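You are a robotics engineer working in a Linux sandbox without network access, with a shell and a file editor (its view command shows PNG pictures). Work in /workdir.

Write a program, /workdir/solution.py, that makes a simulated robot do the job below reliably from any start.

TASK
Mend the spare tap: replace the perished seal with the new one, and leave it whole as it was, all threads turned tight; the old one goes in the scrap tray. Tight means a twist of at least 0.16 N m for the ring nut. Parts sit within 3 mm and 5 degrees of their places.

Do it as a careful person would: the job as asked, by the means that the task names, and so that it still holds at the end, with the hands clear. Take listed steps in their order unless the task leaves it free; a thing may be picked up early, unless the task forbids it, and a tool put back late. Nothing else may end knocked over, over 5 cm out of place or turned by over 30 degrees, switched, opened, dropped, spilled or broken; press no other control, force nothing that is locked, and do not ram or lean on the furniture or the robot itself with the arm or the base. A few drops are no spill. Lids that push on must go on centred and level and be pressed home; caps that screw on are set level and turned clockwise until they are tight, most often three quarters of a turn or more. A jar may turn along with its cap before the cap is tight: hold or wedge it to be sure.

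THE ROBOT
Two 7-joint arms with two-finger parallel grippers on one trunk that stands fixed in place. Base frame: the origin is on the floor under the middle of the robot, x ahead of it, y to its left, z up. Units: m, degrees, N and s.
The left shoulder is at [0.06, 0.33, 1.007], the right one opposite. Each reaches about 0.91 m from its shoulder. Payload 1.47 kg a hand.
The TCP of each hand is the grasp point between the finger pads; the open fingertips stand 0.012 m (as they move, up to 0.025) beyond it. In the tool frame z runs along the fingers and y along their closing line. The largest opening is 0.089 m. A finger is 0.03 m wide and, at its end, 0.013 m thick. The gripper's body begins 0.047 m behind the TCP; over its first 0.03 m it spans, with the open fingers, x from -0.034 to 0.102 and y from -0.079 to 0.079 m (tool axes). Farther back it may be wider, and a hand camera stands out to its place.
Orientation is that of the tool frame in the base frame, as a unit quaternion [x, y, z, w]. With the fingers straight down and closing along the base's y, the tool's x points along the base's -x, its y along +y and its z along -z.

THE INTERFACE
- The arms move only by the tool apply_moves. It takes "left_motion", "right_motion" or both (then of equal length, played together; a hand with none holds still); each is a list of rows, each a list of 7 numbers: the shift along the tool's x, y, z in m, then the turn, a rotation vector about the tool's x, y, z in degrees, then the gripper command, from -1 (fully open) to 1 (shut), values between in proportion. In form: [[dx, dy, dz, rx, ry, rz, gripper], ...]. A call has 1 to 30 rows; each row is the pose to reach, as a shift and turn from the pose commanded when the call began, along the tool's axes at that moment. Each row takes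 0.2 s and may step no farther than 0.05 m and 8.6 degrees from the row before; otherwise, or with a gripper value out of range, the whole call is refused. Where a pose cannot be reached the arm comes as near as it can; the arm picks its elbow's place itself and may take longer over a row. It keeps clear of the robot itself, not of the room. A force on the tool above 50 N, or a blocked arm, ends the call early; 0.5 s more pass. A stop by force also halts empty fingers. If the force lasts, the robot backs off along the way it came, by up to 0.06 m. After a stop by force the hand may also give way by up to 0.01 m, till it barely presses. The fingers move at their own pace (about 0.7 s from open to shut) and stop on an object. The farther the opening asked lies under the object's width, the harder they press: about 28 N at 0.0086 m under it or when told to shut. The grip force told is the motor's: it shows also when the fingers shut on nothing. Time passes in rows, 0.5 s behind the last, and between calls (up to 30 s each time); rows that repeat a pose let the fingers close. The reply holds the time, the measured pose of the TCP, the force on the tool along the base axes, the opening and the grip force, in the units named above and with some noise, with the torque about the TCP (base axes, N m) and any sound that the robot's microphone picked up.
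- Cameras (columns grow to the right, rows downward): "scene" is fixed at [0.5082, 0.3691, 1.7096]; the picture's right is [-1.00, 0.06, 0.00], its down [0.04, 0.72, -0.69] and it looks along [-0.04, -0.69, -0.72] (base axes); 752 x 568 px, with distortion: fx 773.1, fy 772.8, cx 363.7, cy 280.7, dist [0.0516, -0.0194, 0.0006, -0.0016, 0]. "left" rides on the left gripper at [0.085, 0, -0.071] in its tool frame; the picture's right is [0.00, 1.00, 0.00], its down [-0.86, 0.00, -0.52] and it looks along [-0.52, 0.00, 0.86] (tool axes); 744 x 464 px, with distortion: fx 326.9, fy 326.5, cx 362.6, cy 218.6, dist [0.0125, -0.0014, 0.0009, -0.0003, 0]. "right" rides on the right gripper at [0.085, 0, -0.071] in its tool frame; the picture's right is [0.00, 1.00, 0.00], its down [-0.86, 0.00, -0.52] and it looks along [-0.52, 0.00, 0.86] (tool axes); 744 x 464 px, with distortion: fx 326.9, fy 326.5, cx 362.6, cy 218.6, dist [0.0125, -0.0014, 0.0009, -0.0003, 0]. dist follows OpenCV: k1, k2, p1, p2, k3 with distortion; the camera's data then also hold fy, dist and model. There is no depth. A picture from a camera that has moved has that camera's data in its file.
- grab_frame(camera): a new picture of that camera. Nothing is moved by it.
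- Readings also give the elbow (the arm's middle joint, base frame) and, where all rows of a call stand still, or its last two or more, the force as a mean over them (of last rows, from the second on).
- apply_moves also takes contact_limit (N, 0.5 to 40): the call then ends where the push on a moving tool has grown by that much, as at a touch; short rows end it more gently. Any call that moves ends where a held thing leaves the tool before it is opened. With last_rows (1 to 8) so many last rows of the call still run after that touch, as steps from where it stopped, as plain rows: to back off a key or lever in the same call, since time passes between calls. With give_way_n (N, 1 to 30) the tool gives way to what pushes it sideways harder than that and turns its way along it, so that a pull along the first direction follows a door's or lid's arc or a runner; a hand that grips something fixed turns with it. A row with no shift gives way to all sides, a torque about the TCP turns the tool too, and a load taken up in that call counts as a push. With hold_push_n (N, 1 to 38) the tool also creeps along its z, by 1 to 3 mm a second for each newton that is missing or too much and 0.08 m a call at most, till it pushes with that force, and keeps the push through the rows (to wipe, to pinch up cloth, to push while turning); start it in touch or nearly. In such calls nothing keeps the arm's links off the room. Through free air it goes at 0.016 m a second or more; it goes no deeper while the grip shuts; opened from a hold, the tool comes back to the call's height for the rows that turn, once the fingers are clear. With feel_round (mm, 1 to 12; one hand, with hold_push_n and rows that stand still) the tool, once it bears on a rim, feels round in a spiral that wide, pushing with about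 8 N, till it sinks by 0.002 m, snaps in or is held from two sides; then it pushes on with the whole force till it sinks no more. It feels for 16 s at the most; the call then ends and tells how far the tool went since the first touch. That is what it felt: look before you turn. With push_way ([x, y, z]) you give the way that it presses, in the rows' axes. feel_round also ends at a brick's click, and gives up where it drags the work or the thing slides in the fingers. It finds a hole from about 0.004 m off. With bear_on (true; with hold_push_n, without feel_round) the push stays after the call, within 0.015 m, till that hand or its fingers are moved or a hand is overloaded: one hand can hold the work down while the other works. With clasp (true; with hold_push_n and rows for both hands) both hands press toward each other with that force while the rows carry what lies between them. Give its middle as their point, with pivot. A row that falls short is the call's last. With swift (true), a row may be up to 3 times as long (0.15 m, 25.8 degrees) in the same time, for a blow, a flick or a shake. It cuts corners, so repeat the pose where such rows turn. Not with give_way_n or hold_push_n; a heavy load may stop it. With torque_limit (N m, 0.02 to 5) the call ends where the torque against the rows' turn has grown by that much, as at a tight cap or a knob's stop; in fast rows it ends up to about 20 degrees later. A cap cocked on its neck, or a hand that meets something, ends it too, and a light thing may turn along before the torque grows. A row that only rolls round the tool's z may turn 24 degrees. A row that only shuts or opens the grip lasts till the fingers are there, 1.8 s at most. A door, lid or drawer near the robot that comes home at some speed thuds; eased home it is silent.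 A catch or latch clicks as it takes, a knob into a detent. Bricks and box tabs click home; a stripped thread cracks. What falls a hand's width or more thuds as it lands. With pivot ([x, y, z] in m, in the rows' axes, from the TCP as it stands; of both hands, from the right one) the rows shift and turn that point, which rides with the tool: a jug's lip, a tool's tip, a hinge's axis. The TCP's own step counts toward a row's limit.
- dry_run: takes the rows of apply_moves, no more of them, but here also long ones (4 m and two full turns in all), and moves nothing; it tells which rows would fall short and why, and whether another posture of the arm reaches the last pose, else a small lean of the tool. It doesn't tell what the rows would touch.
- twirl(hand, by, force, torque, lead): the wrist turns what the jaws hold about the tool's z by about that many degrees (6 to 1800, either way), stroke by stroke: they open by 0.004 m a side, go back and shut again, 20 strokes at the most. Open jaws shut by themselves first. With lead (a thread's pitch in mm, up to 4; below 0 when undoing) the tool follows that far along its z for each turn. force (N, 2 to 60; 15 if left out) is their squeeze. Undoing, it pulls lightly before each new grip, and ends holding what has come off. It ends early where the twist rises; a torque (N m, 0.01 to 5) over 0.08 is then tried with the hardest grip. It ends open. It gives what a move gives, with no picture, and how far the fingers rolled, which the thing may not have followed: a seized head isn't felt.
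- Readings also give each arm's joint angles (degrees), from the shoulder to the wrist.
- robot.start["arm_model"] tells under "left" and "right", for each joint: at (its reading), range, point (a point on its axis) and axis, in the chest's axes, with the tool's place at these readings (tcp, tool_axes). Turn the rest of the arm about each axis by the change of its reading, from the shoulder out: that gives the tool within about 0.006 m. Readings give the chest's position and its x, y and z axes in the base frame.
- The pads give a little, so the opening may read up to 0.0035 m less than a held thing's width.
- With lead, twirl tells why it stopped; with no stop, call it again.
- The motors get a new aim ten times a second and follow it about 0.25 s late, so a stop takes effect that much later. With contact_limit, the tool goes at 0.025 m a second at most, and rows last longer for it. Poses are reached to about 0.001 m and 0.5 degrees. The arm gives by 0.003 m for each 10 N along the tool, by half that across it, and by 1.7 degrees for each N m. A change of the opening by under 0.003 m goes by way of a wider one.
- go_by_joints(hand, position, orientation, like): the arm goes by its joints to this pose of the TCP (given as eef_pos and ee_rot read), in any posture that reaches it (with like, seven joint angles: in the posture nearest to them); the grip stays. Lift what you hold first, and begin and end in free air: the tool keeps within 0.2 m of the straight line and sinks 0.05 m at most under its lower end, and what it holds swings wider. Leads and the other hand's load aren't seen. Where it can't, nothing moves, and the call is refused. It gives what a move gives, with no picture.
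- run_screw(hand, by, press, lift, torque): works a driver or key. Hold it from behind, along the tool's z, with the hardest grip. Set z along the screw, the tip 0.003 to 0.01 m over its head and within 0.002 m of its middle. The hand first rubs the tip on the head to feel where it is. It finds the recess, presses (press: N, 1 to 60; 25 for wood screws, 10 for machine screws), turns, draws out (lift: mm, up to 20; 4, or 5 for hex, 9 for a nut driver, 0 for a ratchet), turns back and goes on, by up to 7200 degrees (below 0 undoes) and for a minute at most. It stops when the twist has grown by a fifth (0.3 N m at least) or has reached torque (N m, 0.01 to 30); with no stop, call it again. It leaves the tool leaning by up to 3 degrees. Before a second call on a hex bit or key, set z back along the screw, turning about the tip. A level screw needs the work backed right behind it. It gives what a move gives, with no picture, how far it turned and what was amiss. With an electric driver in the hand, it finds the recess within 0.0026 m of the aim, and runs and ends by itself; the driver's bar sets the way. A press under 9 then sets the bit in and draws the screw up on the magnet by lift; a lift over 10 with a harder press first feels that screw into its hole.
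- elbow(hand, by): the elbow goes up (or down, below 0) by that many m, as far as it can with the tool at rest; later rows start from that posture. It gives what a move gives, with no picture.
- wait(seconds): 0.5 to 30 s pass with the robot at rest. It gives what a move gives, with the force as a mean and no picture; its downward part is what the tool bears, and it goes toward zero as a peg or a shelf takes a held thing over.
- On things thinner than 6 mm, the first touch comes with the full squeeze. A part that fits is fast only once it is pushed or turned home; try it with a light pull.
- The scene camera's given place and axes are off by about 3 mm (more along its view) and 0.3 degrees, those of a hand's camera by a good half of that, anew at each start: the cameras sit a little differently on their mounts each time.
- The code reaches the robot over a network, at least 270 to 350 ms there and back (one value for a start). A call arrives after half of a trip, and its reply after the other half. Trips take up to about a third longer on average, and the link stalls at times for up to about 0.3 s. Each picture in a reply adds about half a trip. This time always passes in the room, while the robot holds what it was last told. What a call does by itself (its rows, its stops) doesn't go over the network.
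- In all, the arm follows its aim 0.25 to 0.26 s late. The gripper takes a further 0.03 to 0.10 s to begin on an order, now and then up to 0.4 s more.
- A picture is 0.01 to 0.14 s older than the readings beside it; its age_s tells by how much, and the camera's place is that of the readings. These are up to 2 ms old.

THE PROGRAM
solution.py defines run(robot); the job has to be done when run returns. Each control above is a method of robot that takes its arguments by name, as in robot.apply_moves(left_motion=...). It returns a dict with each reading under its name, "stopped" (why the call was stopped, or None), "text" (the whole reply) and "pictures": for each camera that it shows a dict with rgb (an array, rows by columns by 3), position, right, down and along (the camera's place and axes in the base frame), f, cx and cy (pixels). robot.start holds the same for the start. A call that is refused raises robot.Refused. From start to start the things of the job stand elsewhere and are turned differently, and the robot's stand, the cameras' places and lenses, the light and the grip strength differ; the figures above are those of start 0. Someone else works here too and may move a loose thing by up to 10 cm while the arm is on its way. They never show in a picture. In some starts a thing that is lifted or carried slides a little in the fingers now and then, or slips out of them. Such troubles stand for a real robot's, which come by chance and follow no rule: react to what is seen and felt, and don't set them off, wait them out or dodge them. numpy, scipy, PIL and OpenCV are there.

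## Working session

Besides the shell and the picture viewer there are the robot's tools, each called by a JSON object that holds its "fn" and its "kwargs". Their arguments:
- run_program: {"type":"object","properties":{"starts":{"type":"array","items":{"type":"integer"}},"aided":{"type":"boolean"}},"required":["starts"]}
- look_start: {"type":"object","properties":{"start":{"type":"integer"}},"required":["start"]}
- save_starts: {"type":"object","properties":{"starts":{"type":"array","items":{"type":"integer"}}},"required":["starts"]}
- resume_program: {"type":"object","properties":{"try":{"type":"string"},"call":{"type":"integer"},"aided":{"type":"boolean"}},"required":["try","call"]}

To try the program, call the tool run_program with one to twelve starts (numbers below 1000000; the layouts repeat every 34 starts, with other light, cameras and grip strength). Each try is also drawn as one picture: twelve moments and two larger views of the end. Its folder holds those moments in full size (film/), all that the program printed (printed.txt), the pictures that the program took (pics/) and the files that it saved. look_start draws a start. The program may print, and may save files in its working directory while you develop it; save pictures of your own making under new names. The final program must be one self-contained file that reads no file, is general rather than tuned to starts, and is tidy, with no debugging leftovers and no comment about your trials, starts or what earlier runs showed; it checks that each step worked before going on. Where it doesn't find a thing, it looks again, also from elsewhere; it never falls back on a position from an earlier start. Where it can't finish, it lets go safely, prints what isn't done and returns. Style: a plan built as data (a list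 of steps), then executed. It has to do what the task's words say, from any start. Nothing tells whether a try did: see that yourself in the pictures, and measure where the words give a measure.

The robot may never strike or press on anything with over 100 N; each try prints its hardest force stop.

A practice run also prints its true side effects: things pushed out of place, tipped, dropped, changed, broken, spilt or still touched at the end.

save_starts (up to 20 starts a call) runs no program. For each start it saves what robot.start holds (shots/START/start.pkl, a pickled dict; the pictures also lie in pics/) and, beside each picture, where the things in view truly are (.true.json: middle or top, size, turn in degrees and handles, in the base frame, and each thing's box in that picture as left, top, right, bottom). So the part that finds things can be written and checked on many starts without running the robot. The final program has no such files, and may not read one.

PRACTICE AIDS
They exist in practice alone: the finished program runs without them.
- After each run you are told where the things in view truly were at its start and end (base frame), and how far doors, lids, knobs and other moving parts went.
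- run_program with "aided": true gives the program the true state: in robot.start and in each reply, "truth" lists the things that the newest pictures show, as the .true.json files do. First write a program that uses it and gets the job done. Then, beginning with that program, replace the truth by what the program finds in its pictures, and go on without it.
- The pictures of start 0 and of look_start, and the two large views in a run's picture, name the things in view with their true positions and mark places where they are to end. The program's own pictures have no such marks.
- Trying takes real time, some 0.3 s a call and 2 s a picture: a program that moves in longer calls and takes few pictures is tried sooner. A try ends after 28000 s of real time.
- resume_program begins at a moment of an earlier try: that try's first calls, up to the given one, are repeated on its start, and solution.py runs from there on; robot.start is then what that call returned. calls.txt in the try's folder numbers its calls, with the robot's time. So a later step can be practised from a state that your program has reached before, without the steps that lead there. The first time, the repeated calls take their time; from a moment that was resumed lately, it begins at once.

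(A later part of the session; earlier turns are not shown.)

```bash
cd /workdir && ls && ls dev runs && cat dev/m1.py && cat dev/a1.py
```

```text
dev
pics
runs
shots
solution.py
start0
tab.py
dev:
a1.py
cam.py
e1.py
e2.py
e3.py
e4.py
e5.py
lib0.py
m1.py
mont.py
s1.py
t1.py

runs:
002_start1
004_start34
005_start34
006_start34
007_start34
008_start34
009_start34
010_start34
011_start34
012_start41
012_start46
012_start58
012_start59
import numpy as np
from scipy.spatial.transform import Rotation as Rot
np.set_printoptions(precision=4, suppress=True, linewidth=200)
UP=np.array([0,0,1.])
FLIP=np.diag([-1.,1.,-1.])
def rz(a): return Rot.from_euler('z',a,degrees=True).as_matrix()
def heading(a): return np.array([np.cos(np.radians(a)),np.sin(np.radians(a)),0.])
def tool(yaw,tilt=0.): return rz(yaw)@Rot.from_euler('y',-tilt,degrees=True).as_matrix()@FLIP
def split(R):
    z=-R[:,2]; ax=np.cross(UP,z); n=np.linalg.norm(ax)
    swing=ax/max(n,1e-9)*np.arctan2(n,z[2]); Q=Rot.from_rotvec(-swing).as_matrix()@R@FLIP
    return swing,np.degrees(np.arctan2(Q[1,0],Q[0,0]))
def ext(w): return 0.012+np.sqrt(0.055**2-(w/2-0.009035)**2)-0.042039
class Hand:
    def __init__(s,robot,side):
        s.robot=robot; s.side=side; s.last=robot.start
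        s.g=1-2*s.opening/.089 if s.last[side+'_grasp_force']<2 else 1.
        s.shoulder=np.array([.06,.33 if side=='left' else -.33,1.007])
    p=property(lambda s:np.array(s.last[s.side+'_eef_pos']))
    R=property(lambda s:Rot.from_quat(s.last[s.side+'_ee_rot']).as_matrix())
    opening=property(lambda s:s.last[s.side+'_opening'])
    force=property(lambda s:np.array(s.last.get(s.side+'_mean force',s.last[s.side+'_force'])))
    torque=property(lambda s:np.array(s.last[s.side+'_torque']))
    def azimuth(s,p): return np.degrees(np.arctan2(p[1]-s.shoulder[1],p[0]-s.shoulder[0]))
    def rho(s,p=None,R=None):
        p=s.p if p is None else p; R=s.R if R is None else R
        return (split(R)[1]-s.azimuth(p))%360
    def show(s,tag=''):
        L=s.last;h=s.side; sw,yaw=split(s.R)
        extra=[l[:110] for l in L['text'].split('\n') if not l.startswith(('left_','right_','chest','clock','left joints','right joints','stops so far'))]
        print(f"[{L['clock']:.1f}] {tag} p",s.p,f'yaw {yaw:.1f} sw',np.round(np.degrees(sw[:2]),1),'F',s.force,'T',s.torque,'op',s.opening,'gf',L[h+'_grasp_force'],'q',np.round(L[h+'_joint angles']).astype(int),*extra)
    def send(s,rows,tag='',**kw):
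        s.last=s.robot.apply_moves(**{s.side+'_motion':[[float(v) for v in r] for r in rows]},**kw); s.show(tag); return s.last['stopped']
    def go(s,*way,step=.03,hold=0,tag='go',**kw):
        poses=[]; p0,R0=s.p,s.R
        for p1,R1 in way:
            p1=np.array(p1,float); R1=R0 if R1 is None else R1
            (w0,y0),(w1,y1)=split(R0),split(R1)
            dy=s.rho(p1,R1)-s.rho(p0,R0)+s.azimuth(p1)-s.azimuth(p0)
            n=int(np.ceil(max(1e-6,np.linalg.norm(p1-p0)/step,(abs(dy)+np.degrees(np.linalg.norm(w1-w0)))/8)))
            for t in np.arange(1,n+1)/n:
                poses.append((p0+t*(p1-p0),Rot.from_rotvec(w0+t*(w1-w0)).as_matrix()@tool(y0+t*dy)))
            p0,R0=p1,R1
        poses+=[poses[-1]]*hold
        p0,R0=s.p,s.R
        while poses:
            rows=[]
            for p,R in poses[:30]:
                rv=Rot.from_matrix(R0.T@R).as_rotvec(degrees=True)
                if np.linalg.norm(rv)>165: break
                rows.append([*(R0.T@(p-p0)),*rv,s.g])
            if s.send(rows,tag,**kw): return s.last['stopped']
            p0,R0=poses[len(rows)-1]; poses=poses[len(rows):]
    def settle(s,p,R,tol=.0004):
        for _ in range(3):
            if np.linalg.norm(s.p-p)<tol and np.degrees(Rot.from_matrix(s.R.T@R).magnitude())<.3: break
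            s.go((p,R),hold=1,tag='settle')
    def shift(s,d,**kw): return s.go((s.p+np.array(d),None),**kw)
    def grip(s,w):
        s.g=float(np.clip(1-2*w/.089,-1,1)); s.send([[0,0,0,0,0,0,s.g]],'grip')
    def roll(s,deg,dz=0,step=23.,hold=0,tag='roll',**kw):
        n=max(1,int(np.ceil(abs(deg)/step)))
        return s.send([[0,0,dz*min(1,i/n),0,0,deg*min(1,i/n),s.g] for i in range(1,n+1+hold)],tag,**kw)
    def pic(s,only=None,cam=None):
        r=s.robot.grab_frame(camera=cam or s.side); out={}
        for t in r.get('truth',[]):
            out[t['name']]=t
            if only and any(o in t['name'] for o in only) and 'tilt' in t: print('    ',t['name'],t['centre'],t['yaw'],t['tilt'],t['foot_top_z'],'in hand',s.R.T@(t['centre']-s.p))
        return out
def run(robot):
    tr={t['name']:t for t in robot.start['truth']}
    T=np.array([*tr['perished seal']['centre'][:2],0]); 
    A=Hand(robot,'right'); B=Hand(robot,'left')
    B.go(([.2,.42,1.25],tool(-40)))
    p=np.array([.36,-.2,1.25]); az=A.azimuth(p)
    A.last=robot.go_by_joints(hand='right',position=list(p),orientation=list(Rot.from_matrix(tool(0)).as_quat()),like=[az,-20,0,80,0,100,-160]); A.show('joints')
    obst=[(np.array(tr['new seal']['centre'][:2]),.085),(np.array(tr['scrap']['top'][:2]),.125)]
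    park={}
    for name,cands in [('spout',[(-.09,.11),(.09,.11),(-.09,.17)]),('handle',None),('shroud',None),('nut',None),('slip',None)]:
        if cands is None: cands=[(x,y) for x in np.arange(-.11,.15,.01) for y in np.arange(-.32,.12,.01) if np.hypot(x,y)>.12 and (name!='handle' or x>-.03)]
        best=None
        for c in cands:
            q=T[:2]+c
            if name!='spout' and (np.linalg.norm(q-A.shoulder[:2])>.59 or (abs(c[0])<.06 and c[1]>0)): continue
            qs=[q,q+[-.07,0]] if name=='handle' else [q]
            cl=min(min(np.linalg.norm(w-o)-r for o,r in obst+[(T[:2],.11)]) for w in qs)
            sc=min(cl,.005)*100-np.hypot(*c)
            if best is None or sc>best[0]: best=sc,q
        q=best[1]; park[name]=np.array([*q,0]); obst.append((q,.11 if name=='spout' else .085))
        if name=='handle': obst.append((q+[-.07,0],.07))
        if name=='spout': obst+= [(q+[0,.06],.11),(q+[0,.12],.11)]
    print(park)
    H=1.105
    def at(P,z): return np.array([P[0],P[1],z])
    def take(P,z,R,w,name,hi=H):
        A.grip(w+.02); A.go((at(A.p,max(hi,A.p[2])),None),(at(P,hi),R)); A.pic([name])
        A.go((at(P,z+.002),R),step=.015); A.settle(at(P,z),R); A.grip(0); A.pic([name])
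    def lift(z,name):
        A.go((at(A.p,z),None),step=.008,contact_limit=30); A.pic([name])
    def lay(P,z,R,w,name):
        A.go((at(P,A.p[2]),R),(at(P,z+.01),R)); A.pic([name])
        A.shift([0,0,-.02],step=.002,contact_limit=2.5); A.grip(w+.016); A.shift([0,0,.06]); A.pic([name])
    R0=tool(0); RS=tool(90); S=np.array([0,.055,0])
    Z={'handle':1.057+ext(.038),'shroud':1.025+ext(.056),'nut':1.0215+ext(.046),'slip':1.0115+ext(.048),'spout':1.012}
    take(T,Z['handle'],R0,.038,'handle',1.115); lift(H+.003,'handle'); lay(park['handle'],Z['handle']-.153,R0,.038,'handle')
    take(T,Z['shroud'],R0,.056,'shroud'); lift(H,'shroud'); lay(park['shroud'],Z['shroud']-.12,R0,.056,'shroud')
    Rn=tool(A.azimuth(T)+15); z=Z['nut']
    take(T,z,Rn,.046,'nut')
    for i in range(6): A.roll(-2,hold=1,tag='loosen')
    for k in range(9):
        d=345-A.rho(); A.roll(-d,-d/360*.0015,hold=2); z+=d/360*.0015
        if k>=5:
            A.roll(0,-.003,hold=3,tag='pull'); A.pic(['nut'])
            if A.force[2]>-2: break
            A.roll(0,.003)
        A.grip(.058); A.roll(A.rho()-15); A.settle(at(T,z),Rn); A.grip(0)
    lift(H,'nut'); lay(park['nut'],.9025+ext(.046),R0,.046,'nut')
    take(T,Z['slip'],R0,.048,'slip'); lift(H,'slip'); lay(park['slip'],Z['slip']-.11,R0,.048,'slip')
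    take(T+S,Z['spout'],RS,.021,'spout'); lift(1.119,'spout'); lay(park['spout']+S,Z['spout']-.067,RS,.021,'spout')
    # old seal
    Rt=tool(-35,48); tip=at(T,.9615)-Rt[:,2]*ext(.048)
    A.grip(.07); A.go((at(A.p,H),None),(at(T,H),R0)); A.pic(['perished'])
    A.go((tip-Rt[:,2]*.07+[0,0,.05],Rt),(tip-Rt[:,2]*.05,Rt)); A.pic(['perished'])
    A.go((tip,Rt),step=.005,contact_limit=5); A.settle(tip,Rt); A.grip(0); A.pic(['perished']); A.pic(cam='scene')
    lift(A.p[2]+.115,'perished')
    Q=np.array(A.pic()['scrap']['top']); Rq=tool(-35,10)
    A.go((at(Q,A.p[2]),Rq),(at(Q,.965),Rq)); A.pic(['perished'])
    A.shift([0,0,-.04],step=.002,contact_limit=2.5); A.pic(['perished']); A.grip(.062); A.shift([0,0,.08]); A.pic(['perished'])
    def fetch(name,z,R,w,off=0,full=None):
        A.go((at(A.p,H),None)); P=park.get(name)
        if P is None: P=np.array(tr['new seal']['centre'])
        A.go((at(P+off,H),R)); t=[v for k,v in A.pic([name]).items() if name in k][0]
        P=np.array(t['centre'])+{'handle':np.array([.034,0,0]),'spout':np.array([0,-.0635,0])}.get(name,0)
        take(P+off,z,R,w,name,1.0); A.go((at(A.p,1.119 if name=='spout' else H),None)); A.pic([name])
        A.go((at(T+off,A.p[2]),R)); A.settle(at(T+off,A.p[2]),R); A.pic([name])
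    def down(z,name,lim=3):
        A.go((at(A.p,z),None),step=.004,contact_limit=lim); A.pic([name])
    def leave(w,name):
        A.grip(w+.016); A.go((at(A.p,H+.005),None)); A.pic([name])
    fetch('new seal',.9015+ext(.048),R0,.048); down(1.025,'new seal'); leave(.048,'new seal'); A.pic(cam='scene')
    fetch('spout',Z['spout']-.067,RS,.021,S); down(1.005,'spout',5); leave(.021,'spout')
    fetch('slip',Z['slip']-.11,R0,.048); down(1.03,'slip'); leave(.048,'slip')
    Rc=tool(A.azimuth(T)+345)
    fetch('nut',.9025+ext(.046),Rc,.046); down(1.045,'nut'); z=A.p[2]
    for k in range(9):
        d=A.rho()-15
        st=A.roll(d,d/360*.0015,hold=2,step=23 if k<5 else 12,torque_limit=.12); A.pic(['nut']); z-=d/360*.0015
        if st: break
        A.grip(.058); A.roll(A.rho()-345); A.settle(at(T,z),Rc); A.grip(0)
    for i in range(12):
        A.roll(1,hold=2,tag='tight')
        if abs(A.torque[2])>.3: break
    leave(.046,'nut')
    fetch('shroud',Z['shroud']-.12,R0,.056); down(1.04,'shroud',3); down(1.04,'shroud',8); leave(.056,'shroud')
    fetch('handle',Z['handle']-.153,R0,.038); down(1.075,'handle',3); down(1.075,'handle',12); leave(.038,'handle')
    A.go(([.36,-.2,1.25],R0))
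```

```bash
cd /workdir && cat dev/s1.py && cat dev/t1.py && cat dev/cam.py && cat dev/mont.py && cat tab.py
```

```text
import pickle
def run(robot):
    tr={t['name']:t for t in robot.start['truth']}
    T=np.array([*tr['perished seal']['centre'][:2],0]); side='right' if T[1]<0 else 'left'; sg=1 if side=='left' else -1
    A=Hand(robot,side); B=Hand(robot,'left' if side=='right' else 'right')
    p=B.shoulder+np.array([.27,0,.27]); B.go((p,tool(B.azimuth(p)+B.rho())),step=.045)
    az=A.azimuth(T); u=heading(az); v=heading(az+90)
    p=A.shoulder+u*.36+[0,0,.23]
    q=[az,-10,0,80,0,90,0] if side=='right' else [-az,-10,0,80,0,90,0]
    R=tool(az+180,-25)
    A.last=robot.go_by_joints(hand=side,position=list(p),orientation=list(Rot.from_matrix(R).as_quat()),like=q); A.show('joints')
    cp,cR=p,R; shots=[]
    def go(p,R):
        nonlocal cp,cR
        fake={**A.last,side+'_eef_pos':cp,side+'_ee_rot':Rot.from_matrix(cR).as_quat()}; A.last=fake
        A.go((p,R),step=.045); cp,cR=p,R
        print('   err',(A.p-p)*1000,Rot.from_matrix(A.R@R.T).as_rotvec(degrees=True))
    def look():
        r=robot.grab_frame(camera=side); shots.append((r['pictures'][side],A.p,A.R)); print('   cam in tool',A.R.T@(r['pictures'][side]['position']-A.p)*1000)
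    look()
    go(T-u*.06+[0,0,1.18],tool(az+180,-28)); look()
    go(T+[-.08,-.2,1.17],tool(az+180,-28)); look()
    go(T-u*.04+[0,0,1.14],tool(az+180)); look()
    go(T-u*.04+[0,0,1.14],tool(az+90)); look()
    go(T-u*.04+[0,0,1.14],tool(az+15)); look()
    go(T-u*.04+[0,0,1.14],tool(az+270)); look()
    for i in range(3): A.roll(0,hold=2); print('   err',(A.p-cp)*1000,Rot.from_matrix(A.R@cR.T).as_rotvec(degrees=True))
    for d in ([.0005,0,0],[.0005,0,0],[0,.0005,0],[0,0,-.001],[0,0,-.001],[0,0,-.01],[0,0,.01]): go(cp+d,cR)
    pickle.dump(shots,open('shots.pkl','wb'))
import pickle,json,time,sys
import numpy as np, cv2
from PIL import Image
np.set_printoptions(precision=4,suppress=True,linewidth=200)
class View:
    def __init__(s,c):
        s.origin=np.array(c['position'],float); s.axes=np.array([c['right'],c['down'],c['along']],float)
        s.f=np.array([c['f'],c['fy']]); s.c=np.array([c['cx'],c['cy']]); s.dist=c['dist']
        rgb=c['rgb'].astype(np.float32)
        lum=rgb.mean(2); m=(lum>25)&(lum<235)
        gain=np.median(rgb[m]/lum[m][:,None],0)
        s.rgb=rgb/gain.astype(np.float32); s.gain=gain
    def project(s,P):
        q=(P-s.origin)@s.axes.T; z=np.maximum(q[...,2],1e-3); x,y=q[...,0]/z,q[...,1]/z
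        k1,k2,p1,p2,k3=s.dist; r=np.minimum(x*x+y*y,3); g=1+k1*r+k2*r*r
        return np.stack([x*g+2*p1*x*y+p2*(r+2*x*x),y*g+2*p2*x*y+p1*(r+2*y*y)],-1)*s.f+s.c
    def warp(s,img,P):
        uv=s.project(P).astype(np.float32); return cv2.remap(img,uv[...,0],uv[...,1],cv2.INTER_LINEAR)
def grid(c,half,res,z):
    a=np.arange(-half,half+res/2,res); X,Y=np.meshgrid(c[0]+a,c[1]+a,indexing='ij'); return np.stack([X,Y,X*0+z],-1)
def red(v):
    r,g,b=cv2.split(cv2.GaussianBlur(v.rgb,(0,0),1)); return ((r>1.6*g)&(r>40)&(g-b<.22*(r-b))).astype(np.float32)
def fine(v):
    g=np.log(v.rgb.mean(2)+15); return g
def ncc(a,b,s):
    G=lambda x:cv2.GaussianBlur(x,(0,0),s)
    return G(a*b)/np.sqrt((G(a*a)+1e-4)*(G(b*b)+1e-4))
for s in range(36):
    d=pickle.load(open(f'shots/{s}/start.pkl','rb')); V={k:View(c) for k,c in d['pictures'].items()}
    t={x['name']:x for x in json.load(open(f'shots/{s}/pics/000_left.true.json'))['things']}
    t0=time.time()
    best=[]
    R=[red(v) for v in V.values()]
    disk=cv2.getStructuringElement(cv2.MORPH_ELLIPSE,(21,21)).astype(np.float32); disk/=disk.sum()
    for z in np.arange(.7,1.1,.01):
        P=grid((.55,0),.6,.005,z)
        W=[cv2.filter2D(v.warp(r,P),-1,disk) for v,r in zip(V.values(),R)]
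        sc=sum(np.sqrt(np.maximum(w,0)) for w in W); i=np.unravel_index(sc.argmax(),sc.shape); best.append((sc[i],P[i],[round(float(w[i]),2) for w in W]))
    sc,p,w=max(best,key=lambda b:b[0])
    zs=np.arange(p[2]-.06,p[2]+.03,.002); out=[]
    for z in zs:
        P=grid(p,.2,.002,z); I=[v.warp(fine(v),P) for v in V.values()]; I=[cv2.GaussianBlur(i,(0,0),1)-cv2.GaussianBlur(i,(0,0),4) for i in I]
        out.append(sum(np.mean(np.maximum(ncc(I[a],I[b],6),0)**2) for a,b in((0,1),(1,2),(0,2))))
    out=np.array(out)
    print(s,p-[*t['perished seal']['centre'][:2],.9],round(float(sc),2),w,'h',round(zs[out.argmax()],3),round(out.max(),2),round(np.median(out),2),V['right'].gain.round(2),round(time.time()-t0,1))
import numpy as np, json, cv2
from PIL import Image
np.set_printoptions(precision=4,suppress=True,linewidth=200)
def load(png):
    c=json.load(open(png[:-4]+'.json'))
    for k in ('position','right','down','along','dist'): c[k]=np.array(c[k],float)
    c['rgb']=np.array(Image.open(png).convert('RGB')); return c
def K(c): return np.array([[c['f'],0,c['cx']],[0,c['fy'],c['cy']],[0,0,1]])
def M(c): return np.array([c['right'],c['down'],c['along']])
def proj(c,P):
    P=np.asarray(P,float); q=(P.reshape(-1,3)-c['position'])@M(c).T
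    x,y=q[:,0]/q[:,2],q[:,1]/q[:,2]; k1,k2,p1,p2,k3=c['dist']; r=x*x+y*y; g=1+k1*r+k2*r*r
    return np.stack([c['cx']+c['f']*(x*g+2*p1*x*y+p2*(r+2*x*x)),c['cy']+c['fy']*(y*g+2*p2*x*y+p1*(r+2*y*y))],-1).reshape(P.shape[:-1]+(2,))
def ray(c,uv):
    n=cv2.undistortPoints(np.array(uv,float).reshape(-1,1,2),K(c),c['dist']).reshape(-1,2)
    return np.c_[n,np.ones(len(n))]@M(c)
def hit(c,uv,v,ax=2):
    d=ray(c,uv); return c['position']+d*((v-c['position'][ax])/d[:,ax])[:,None]
def plane(c,o,u,v,ur,vr,res,grid=0.01):
    a=np.arange(ur[0],ur[1],res); b=np.arange(vr[1],vr[0],-res)
    P=np.array(o)+a[None,:,None]*np.array(u)+b[:,None,None]*np.array(v)
    uv=proj(c,P).astype(np.float32); im=cv2.remap(c['rgb'],uv[...,0],uv[...,1],cv2.INTER_CUBIC)
    if grid:
        for g in np.arange(np.ceil(ur[0]/grid)*grid,ur[1],grid):
            x=int(round((g-ur[0])/res)); im[::4,min(x,im.shape[1]-1)]=(0,255,0); cv2.putText(im,f'{g*1000:.0f}',(x+1,10),0,.35,(255,0,255))
        for g in np.arange(np.ceil(vr[0]/grid)*grid,vr[1],grid):
            y=int(round((vr[1]-g)/res)); im[min(y,im.shape[0]-1),::4]=(0,255,0); cv2.putText(im,f'{g*1000:.0f}',(0,y-1),0,.35,(255,0,255))
    return im
import sys,glob,os
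from PIL import Image,ImageDraw
# usage: mont.py out cols width [crop=x0,y0,x1,y1] files...
out,cols,w=sys.argv[1],int(sys.argv[2]),int(sys.argv[3]); fs=sys.argv[4:]; crop=None
ims=[]
for f in fs:
    if f.startswith('crop='):
        crop=tuple(map(int,f[5:].split(','))) if f[5:] else None; continue
    im=Image.open(f).convert('RGB')
    if crop: im=im.crop(crop)
    im=im.resize((w,int(im.height*w/im.width)),Image.LANCZOS); ImageDraw.Draw(im).text((3,3),'/'.join(f.split('/')[-3:]),fill=(0,255,0)); ims.append(im)
h=max(i.height for i in ims); rows=(len(ims)+cols-1)//cols
W=Image.new('RGB',(cols*w,rows*h))
for i,im in enumerate(ims): W.paste(im,((i%cols)*w,(i//cols)*h))
W.save(out)
import json,pickle
for s in range(36):
    th={}
    seen={}
    for c in ['scene','left','right']:
        for t in json.load(open(f'shots/{s}/pics/000_{c}.true.json'))['things']:
            th[t['name']]=t; seen.setdefault(t['name'],'');seen[t['name']]+=c[0]
    d=pickle.load(open(f'shots/{s}/start.pkl','rb'))
    f=lambda n:(f"{th[n].get('centre',th[n].get('top'))[:2]} {th[n].get('yaw')} {seen[n]}" if n in th else '-')
    print(s,'tap',f('perished seal'),'new',f('new seal'),'scrap',f('scrap'), th['scrap'].get('size'),[n for n in th if n not in ('new seal','swivel spout','slip ring','tap shroud','tap handle','perished seal','scrap','scrap tray')], th['swivel spout']['size'],th['tap handle']['size'],th['tap handle']['foot_top_z'])
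```

View /workdir/start0/pics/000_scene.png

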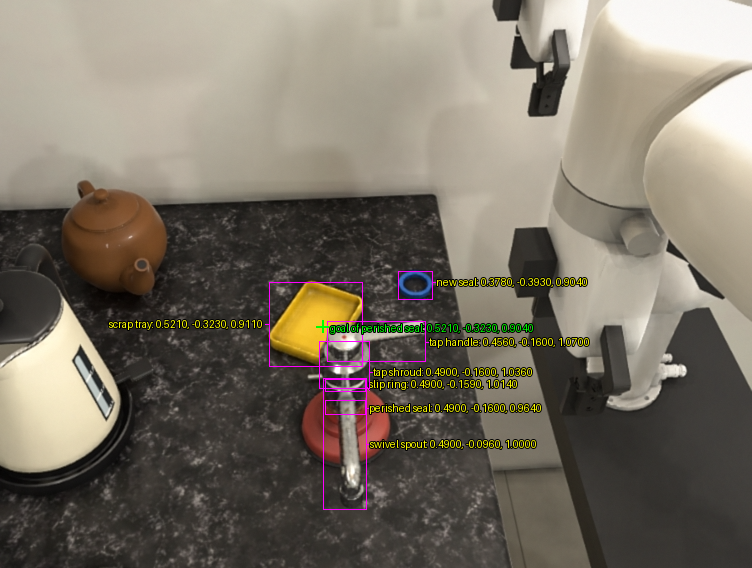

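```bash
cd /workdir && ls runs/011_start34/pics | grep png | tr '\n' ' ' && cat runs/011_start34/calls.txt | cut -c1-90 | awk 'NR%1==0' | head -20; ls runs/012_start41/pics; python3 dev/mont.py /tmp/m.png 3 600 runs/012_start41/pics/00[1-9]*right.png runs/012_start41/pics/01*right.png
```

```text
000_left.png 000_right.png 000_scene.png 008_right.png 016_right.png 018_right.png 024_right.png 029_right.png 036_right.png 043_right.png 046_right.png 048_right.png 053_right.png 060_right.png 067_right.png 121_right.png 133_right.png 135_right.png 137_right.png 142_right.png 145_right.png 152_right.png 154_right.png 156_right.png 161_right.png 165_right.png 172_right.png 174_right.png 176_right.png 181_right.png 186_right.png 188_right.png 194_right.png 195_scene.png 197_right.png 198_right.png 200_right.png 202_right.png 205_right.png 210_right.png 213_right.png 219_right.png 222_right.png 229_right.png 232_right.png 235_right.png 236_scene.png 240_right.png 243_right.png 250_right.png 252_right.png 257_right.png 259_right.png 262_right.png 267_right.png 270_right.png 276_right.png 278_right.png 280_right.png 283_right.png 286_right.png 289_right.png 292_right.png 298_right.png 300_right.png 306_right.png 308_right.png 310_right.png 326_right.png 329_right.png 332_right.png 338_right.png 340_right.png 346_right.png 348_right.png 350_right.png 353_right.png 358_right.png 362_right.png 368_right.png 370_right.png 377_right.png 380_right.png 382_right.png 385_right.png 1 4.8 s apply_moves
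2 9.8 s apply_moves
3 16.7 s go_by_joints
4 18.3 s apply_moves
5 20.9 s apply_moves
6 21.4 s grab_frame
7 23.0 s apply_moves
8 24.3 s apply_moves
9 25.6 s apply_moves
10 26.8 s apply_moves
11 28.8 s apply_moves
12 29.1 s grab_frame
13 31.3 s apply_moves
14 31.6 s grab_frame
15 36.9 s apply_moves
16 42.0 s apply_moves
17 44.9 s apply_moves
18 45.3 s grab_frame
19 48.1 s apply_moves
20 49.5 s apply_moves
000_left.json
000_left.png
000_right.json
000_right.png
000_scene.json
000_scene.png
004_right.json
004_right.png
006_right.json
006_right.png
008_right.json
008_right.png
011_right.json
011_right.png
013_right.json
013_right.png
016_right.json
016_right.png
020_right.json
020_right.png
```

View /tmp/m.png

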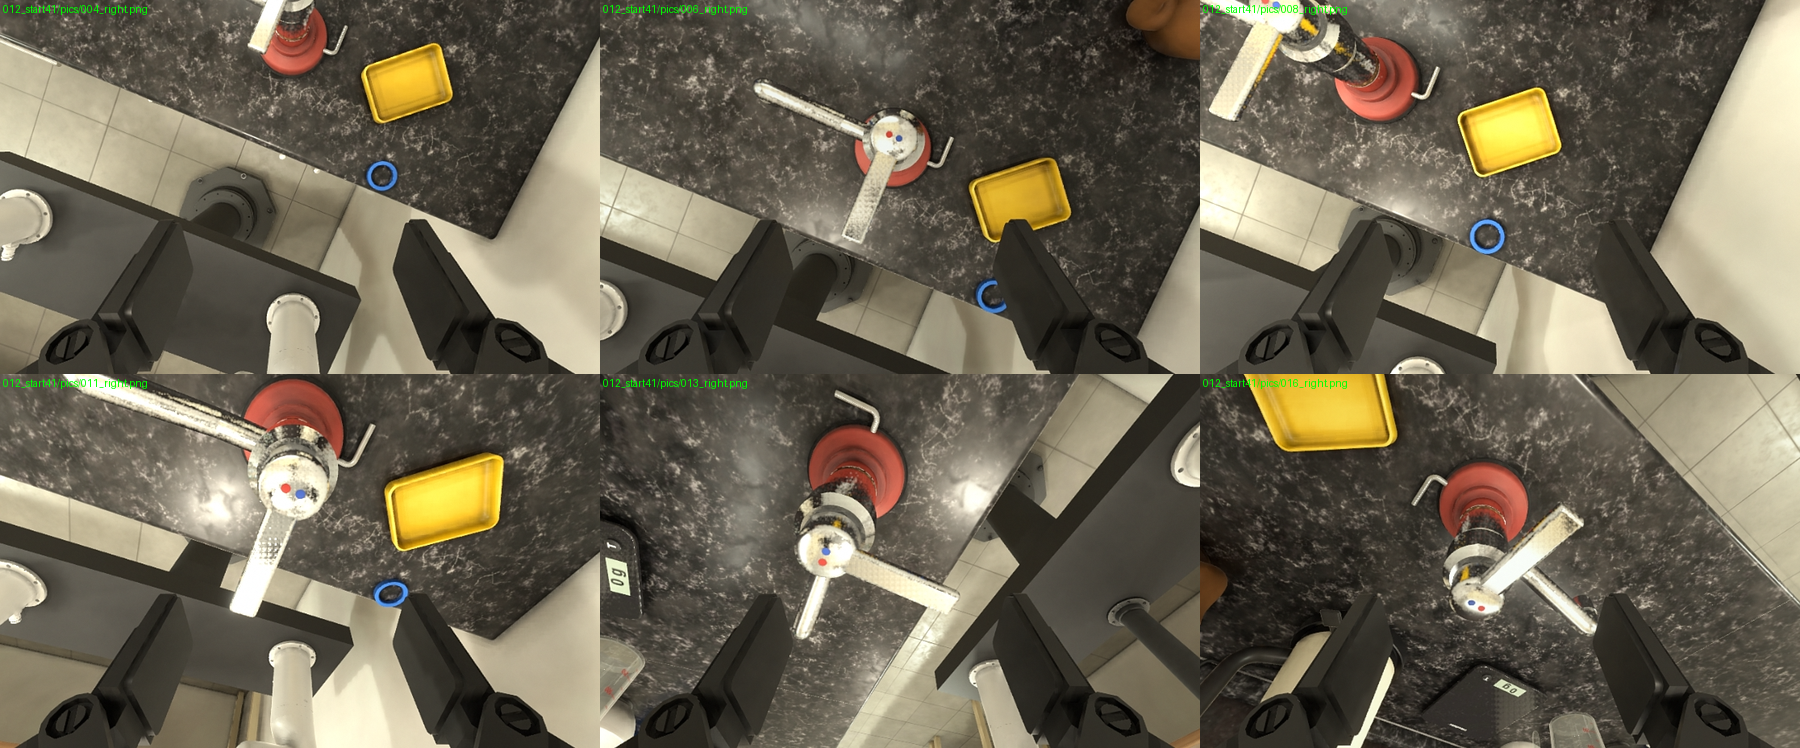

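```bash
cd /workdir/runs/011_start34/pics && python3 ../../../dev/mont.py /tmp/m2.png 4 480 008_right.png 016_right.png 018_right.png 029_right.png 036_right.png 046_right.png 060_right.png 067_right.png 137_right.png 145_right.png 156_right.png 176_right.png 186_right.png 188_right.png 194_right.png 213_right.png 229_right.png 243_right.png 252_right.png 259_right.png 270_right.png 280_right.png 300_right.png 340_right.png 350_right.png 362_right.png 370_right.png 380_right.png
```

```text
(no output)
```

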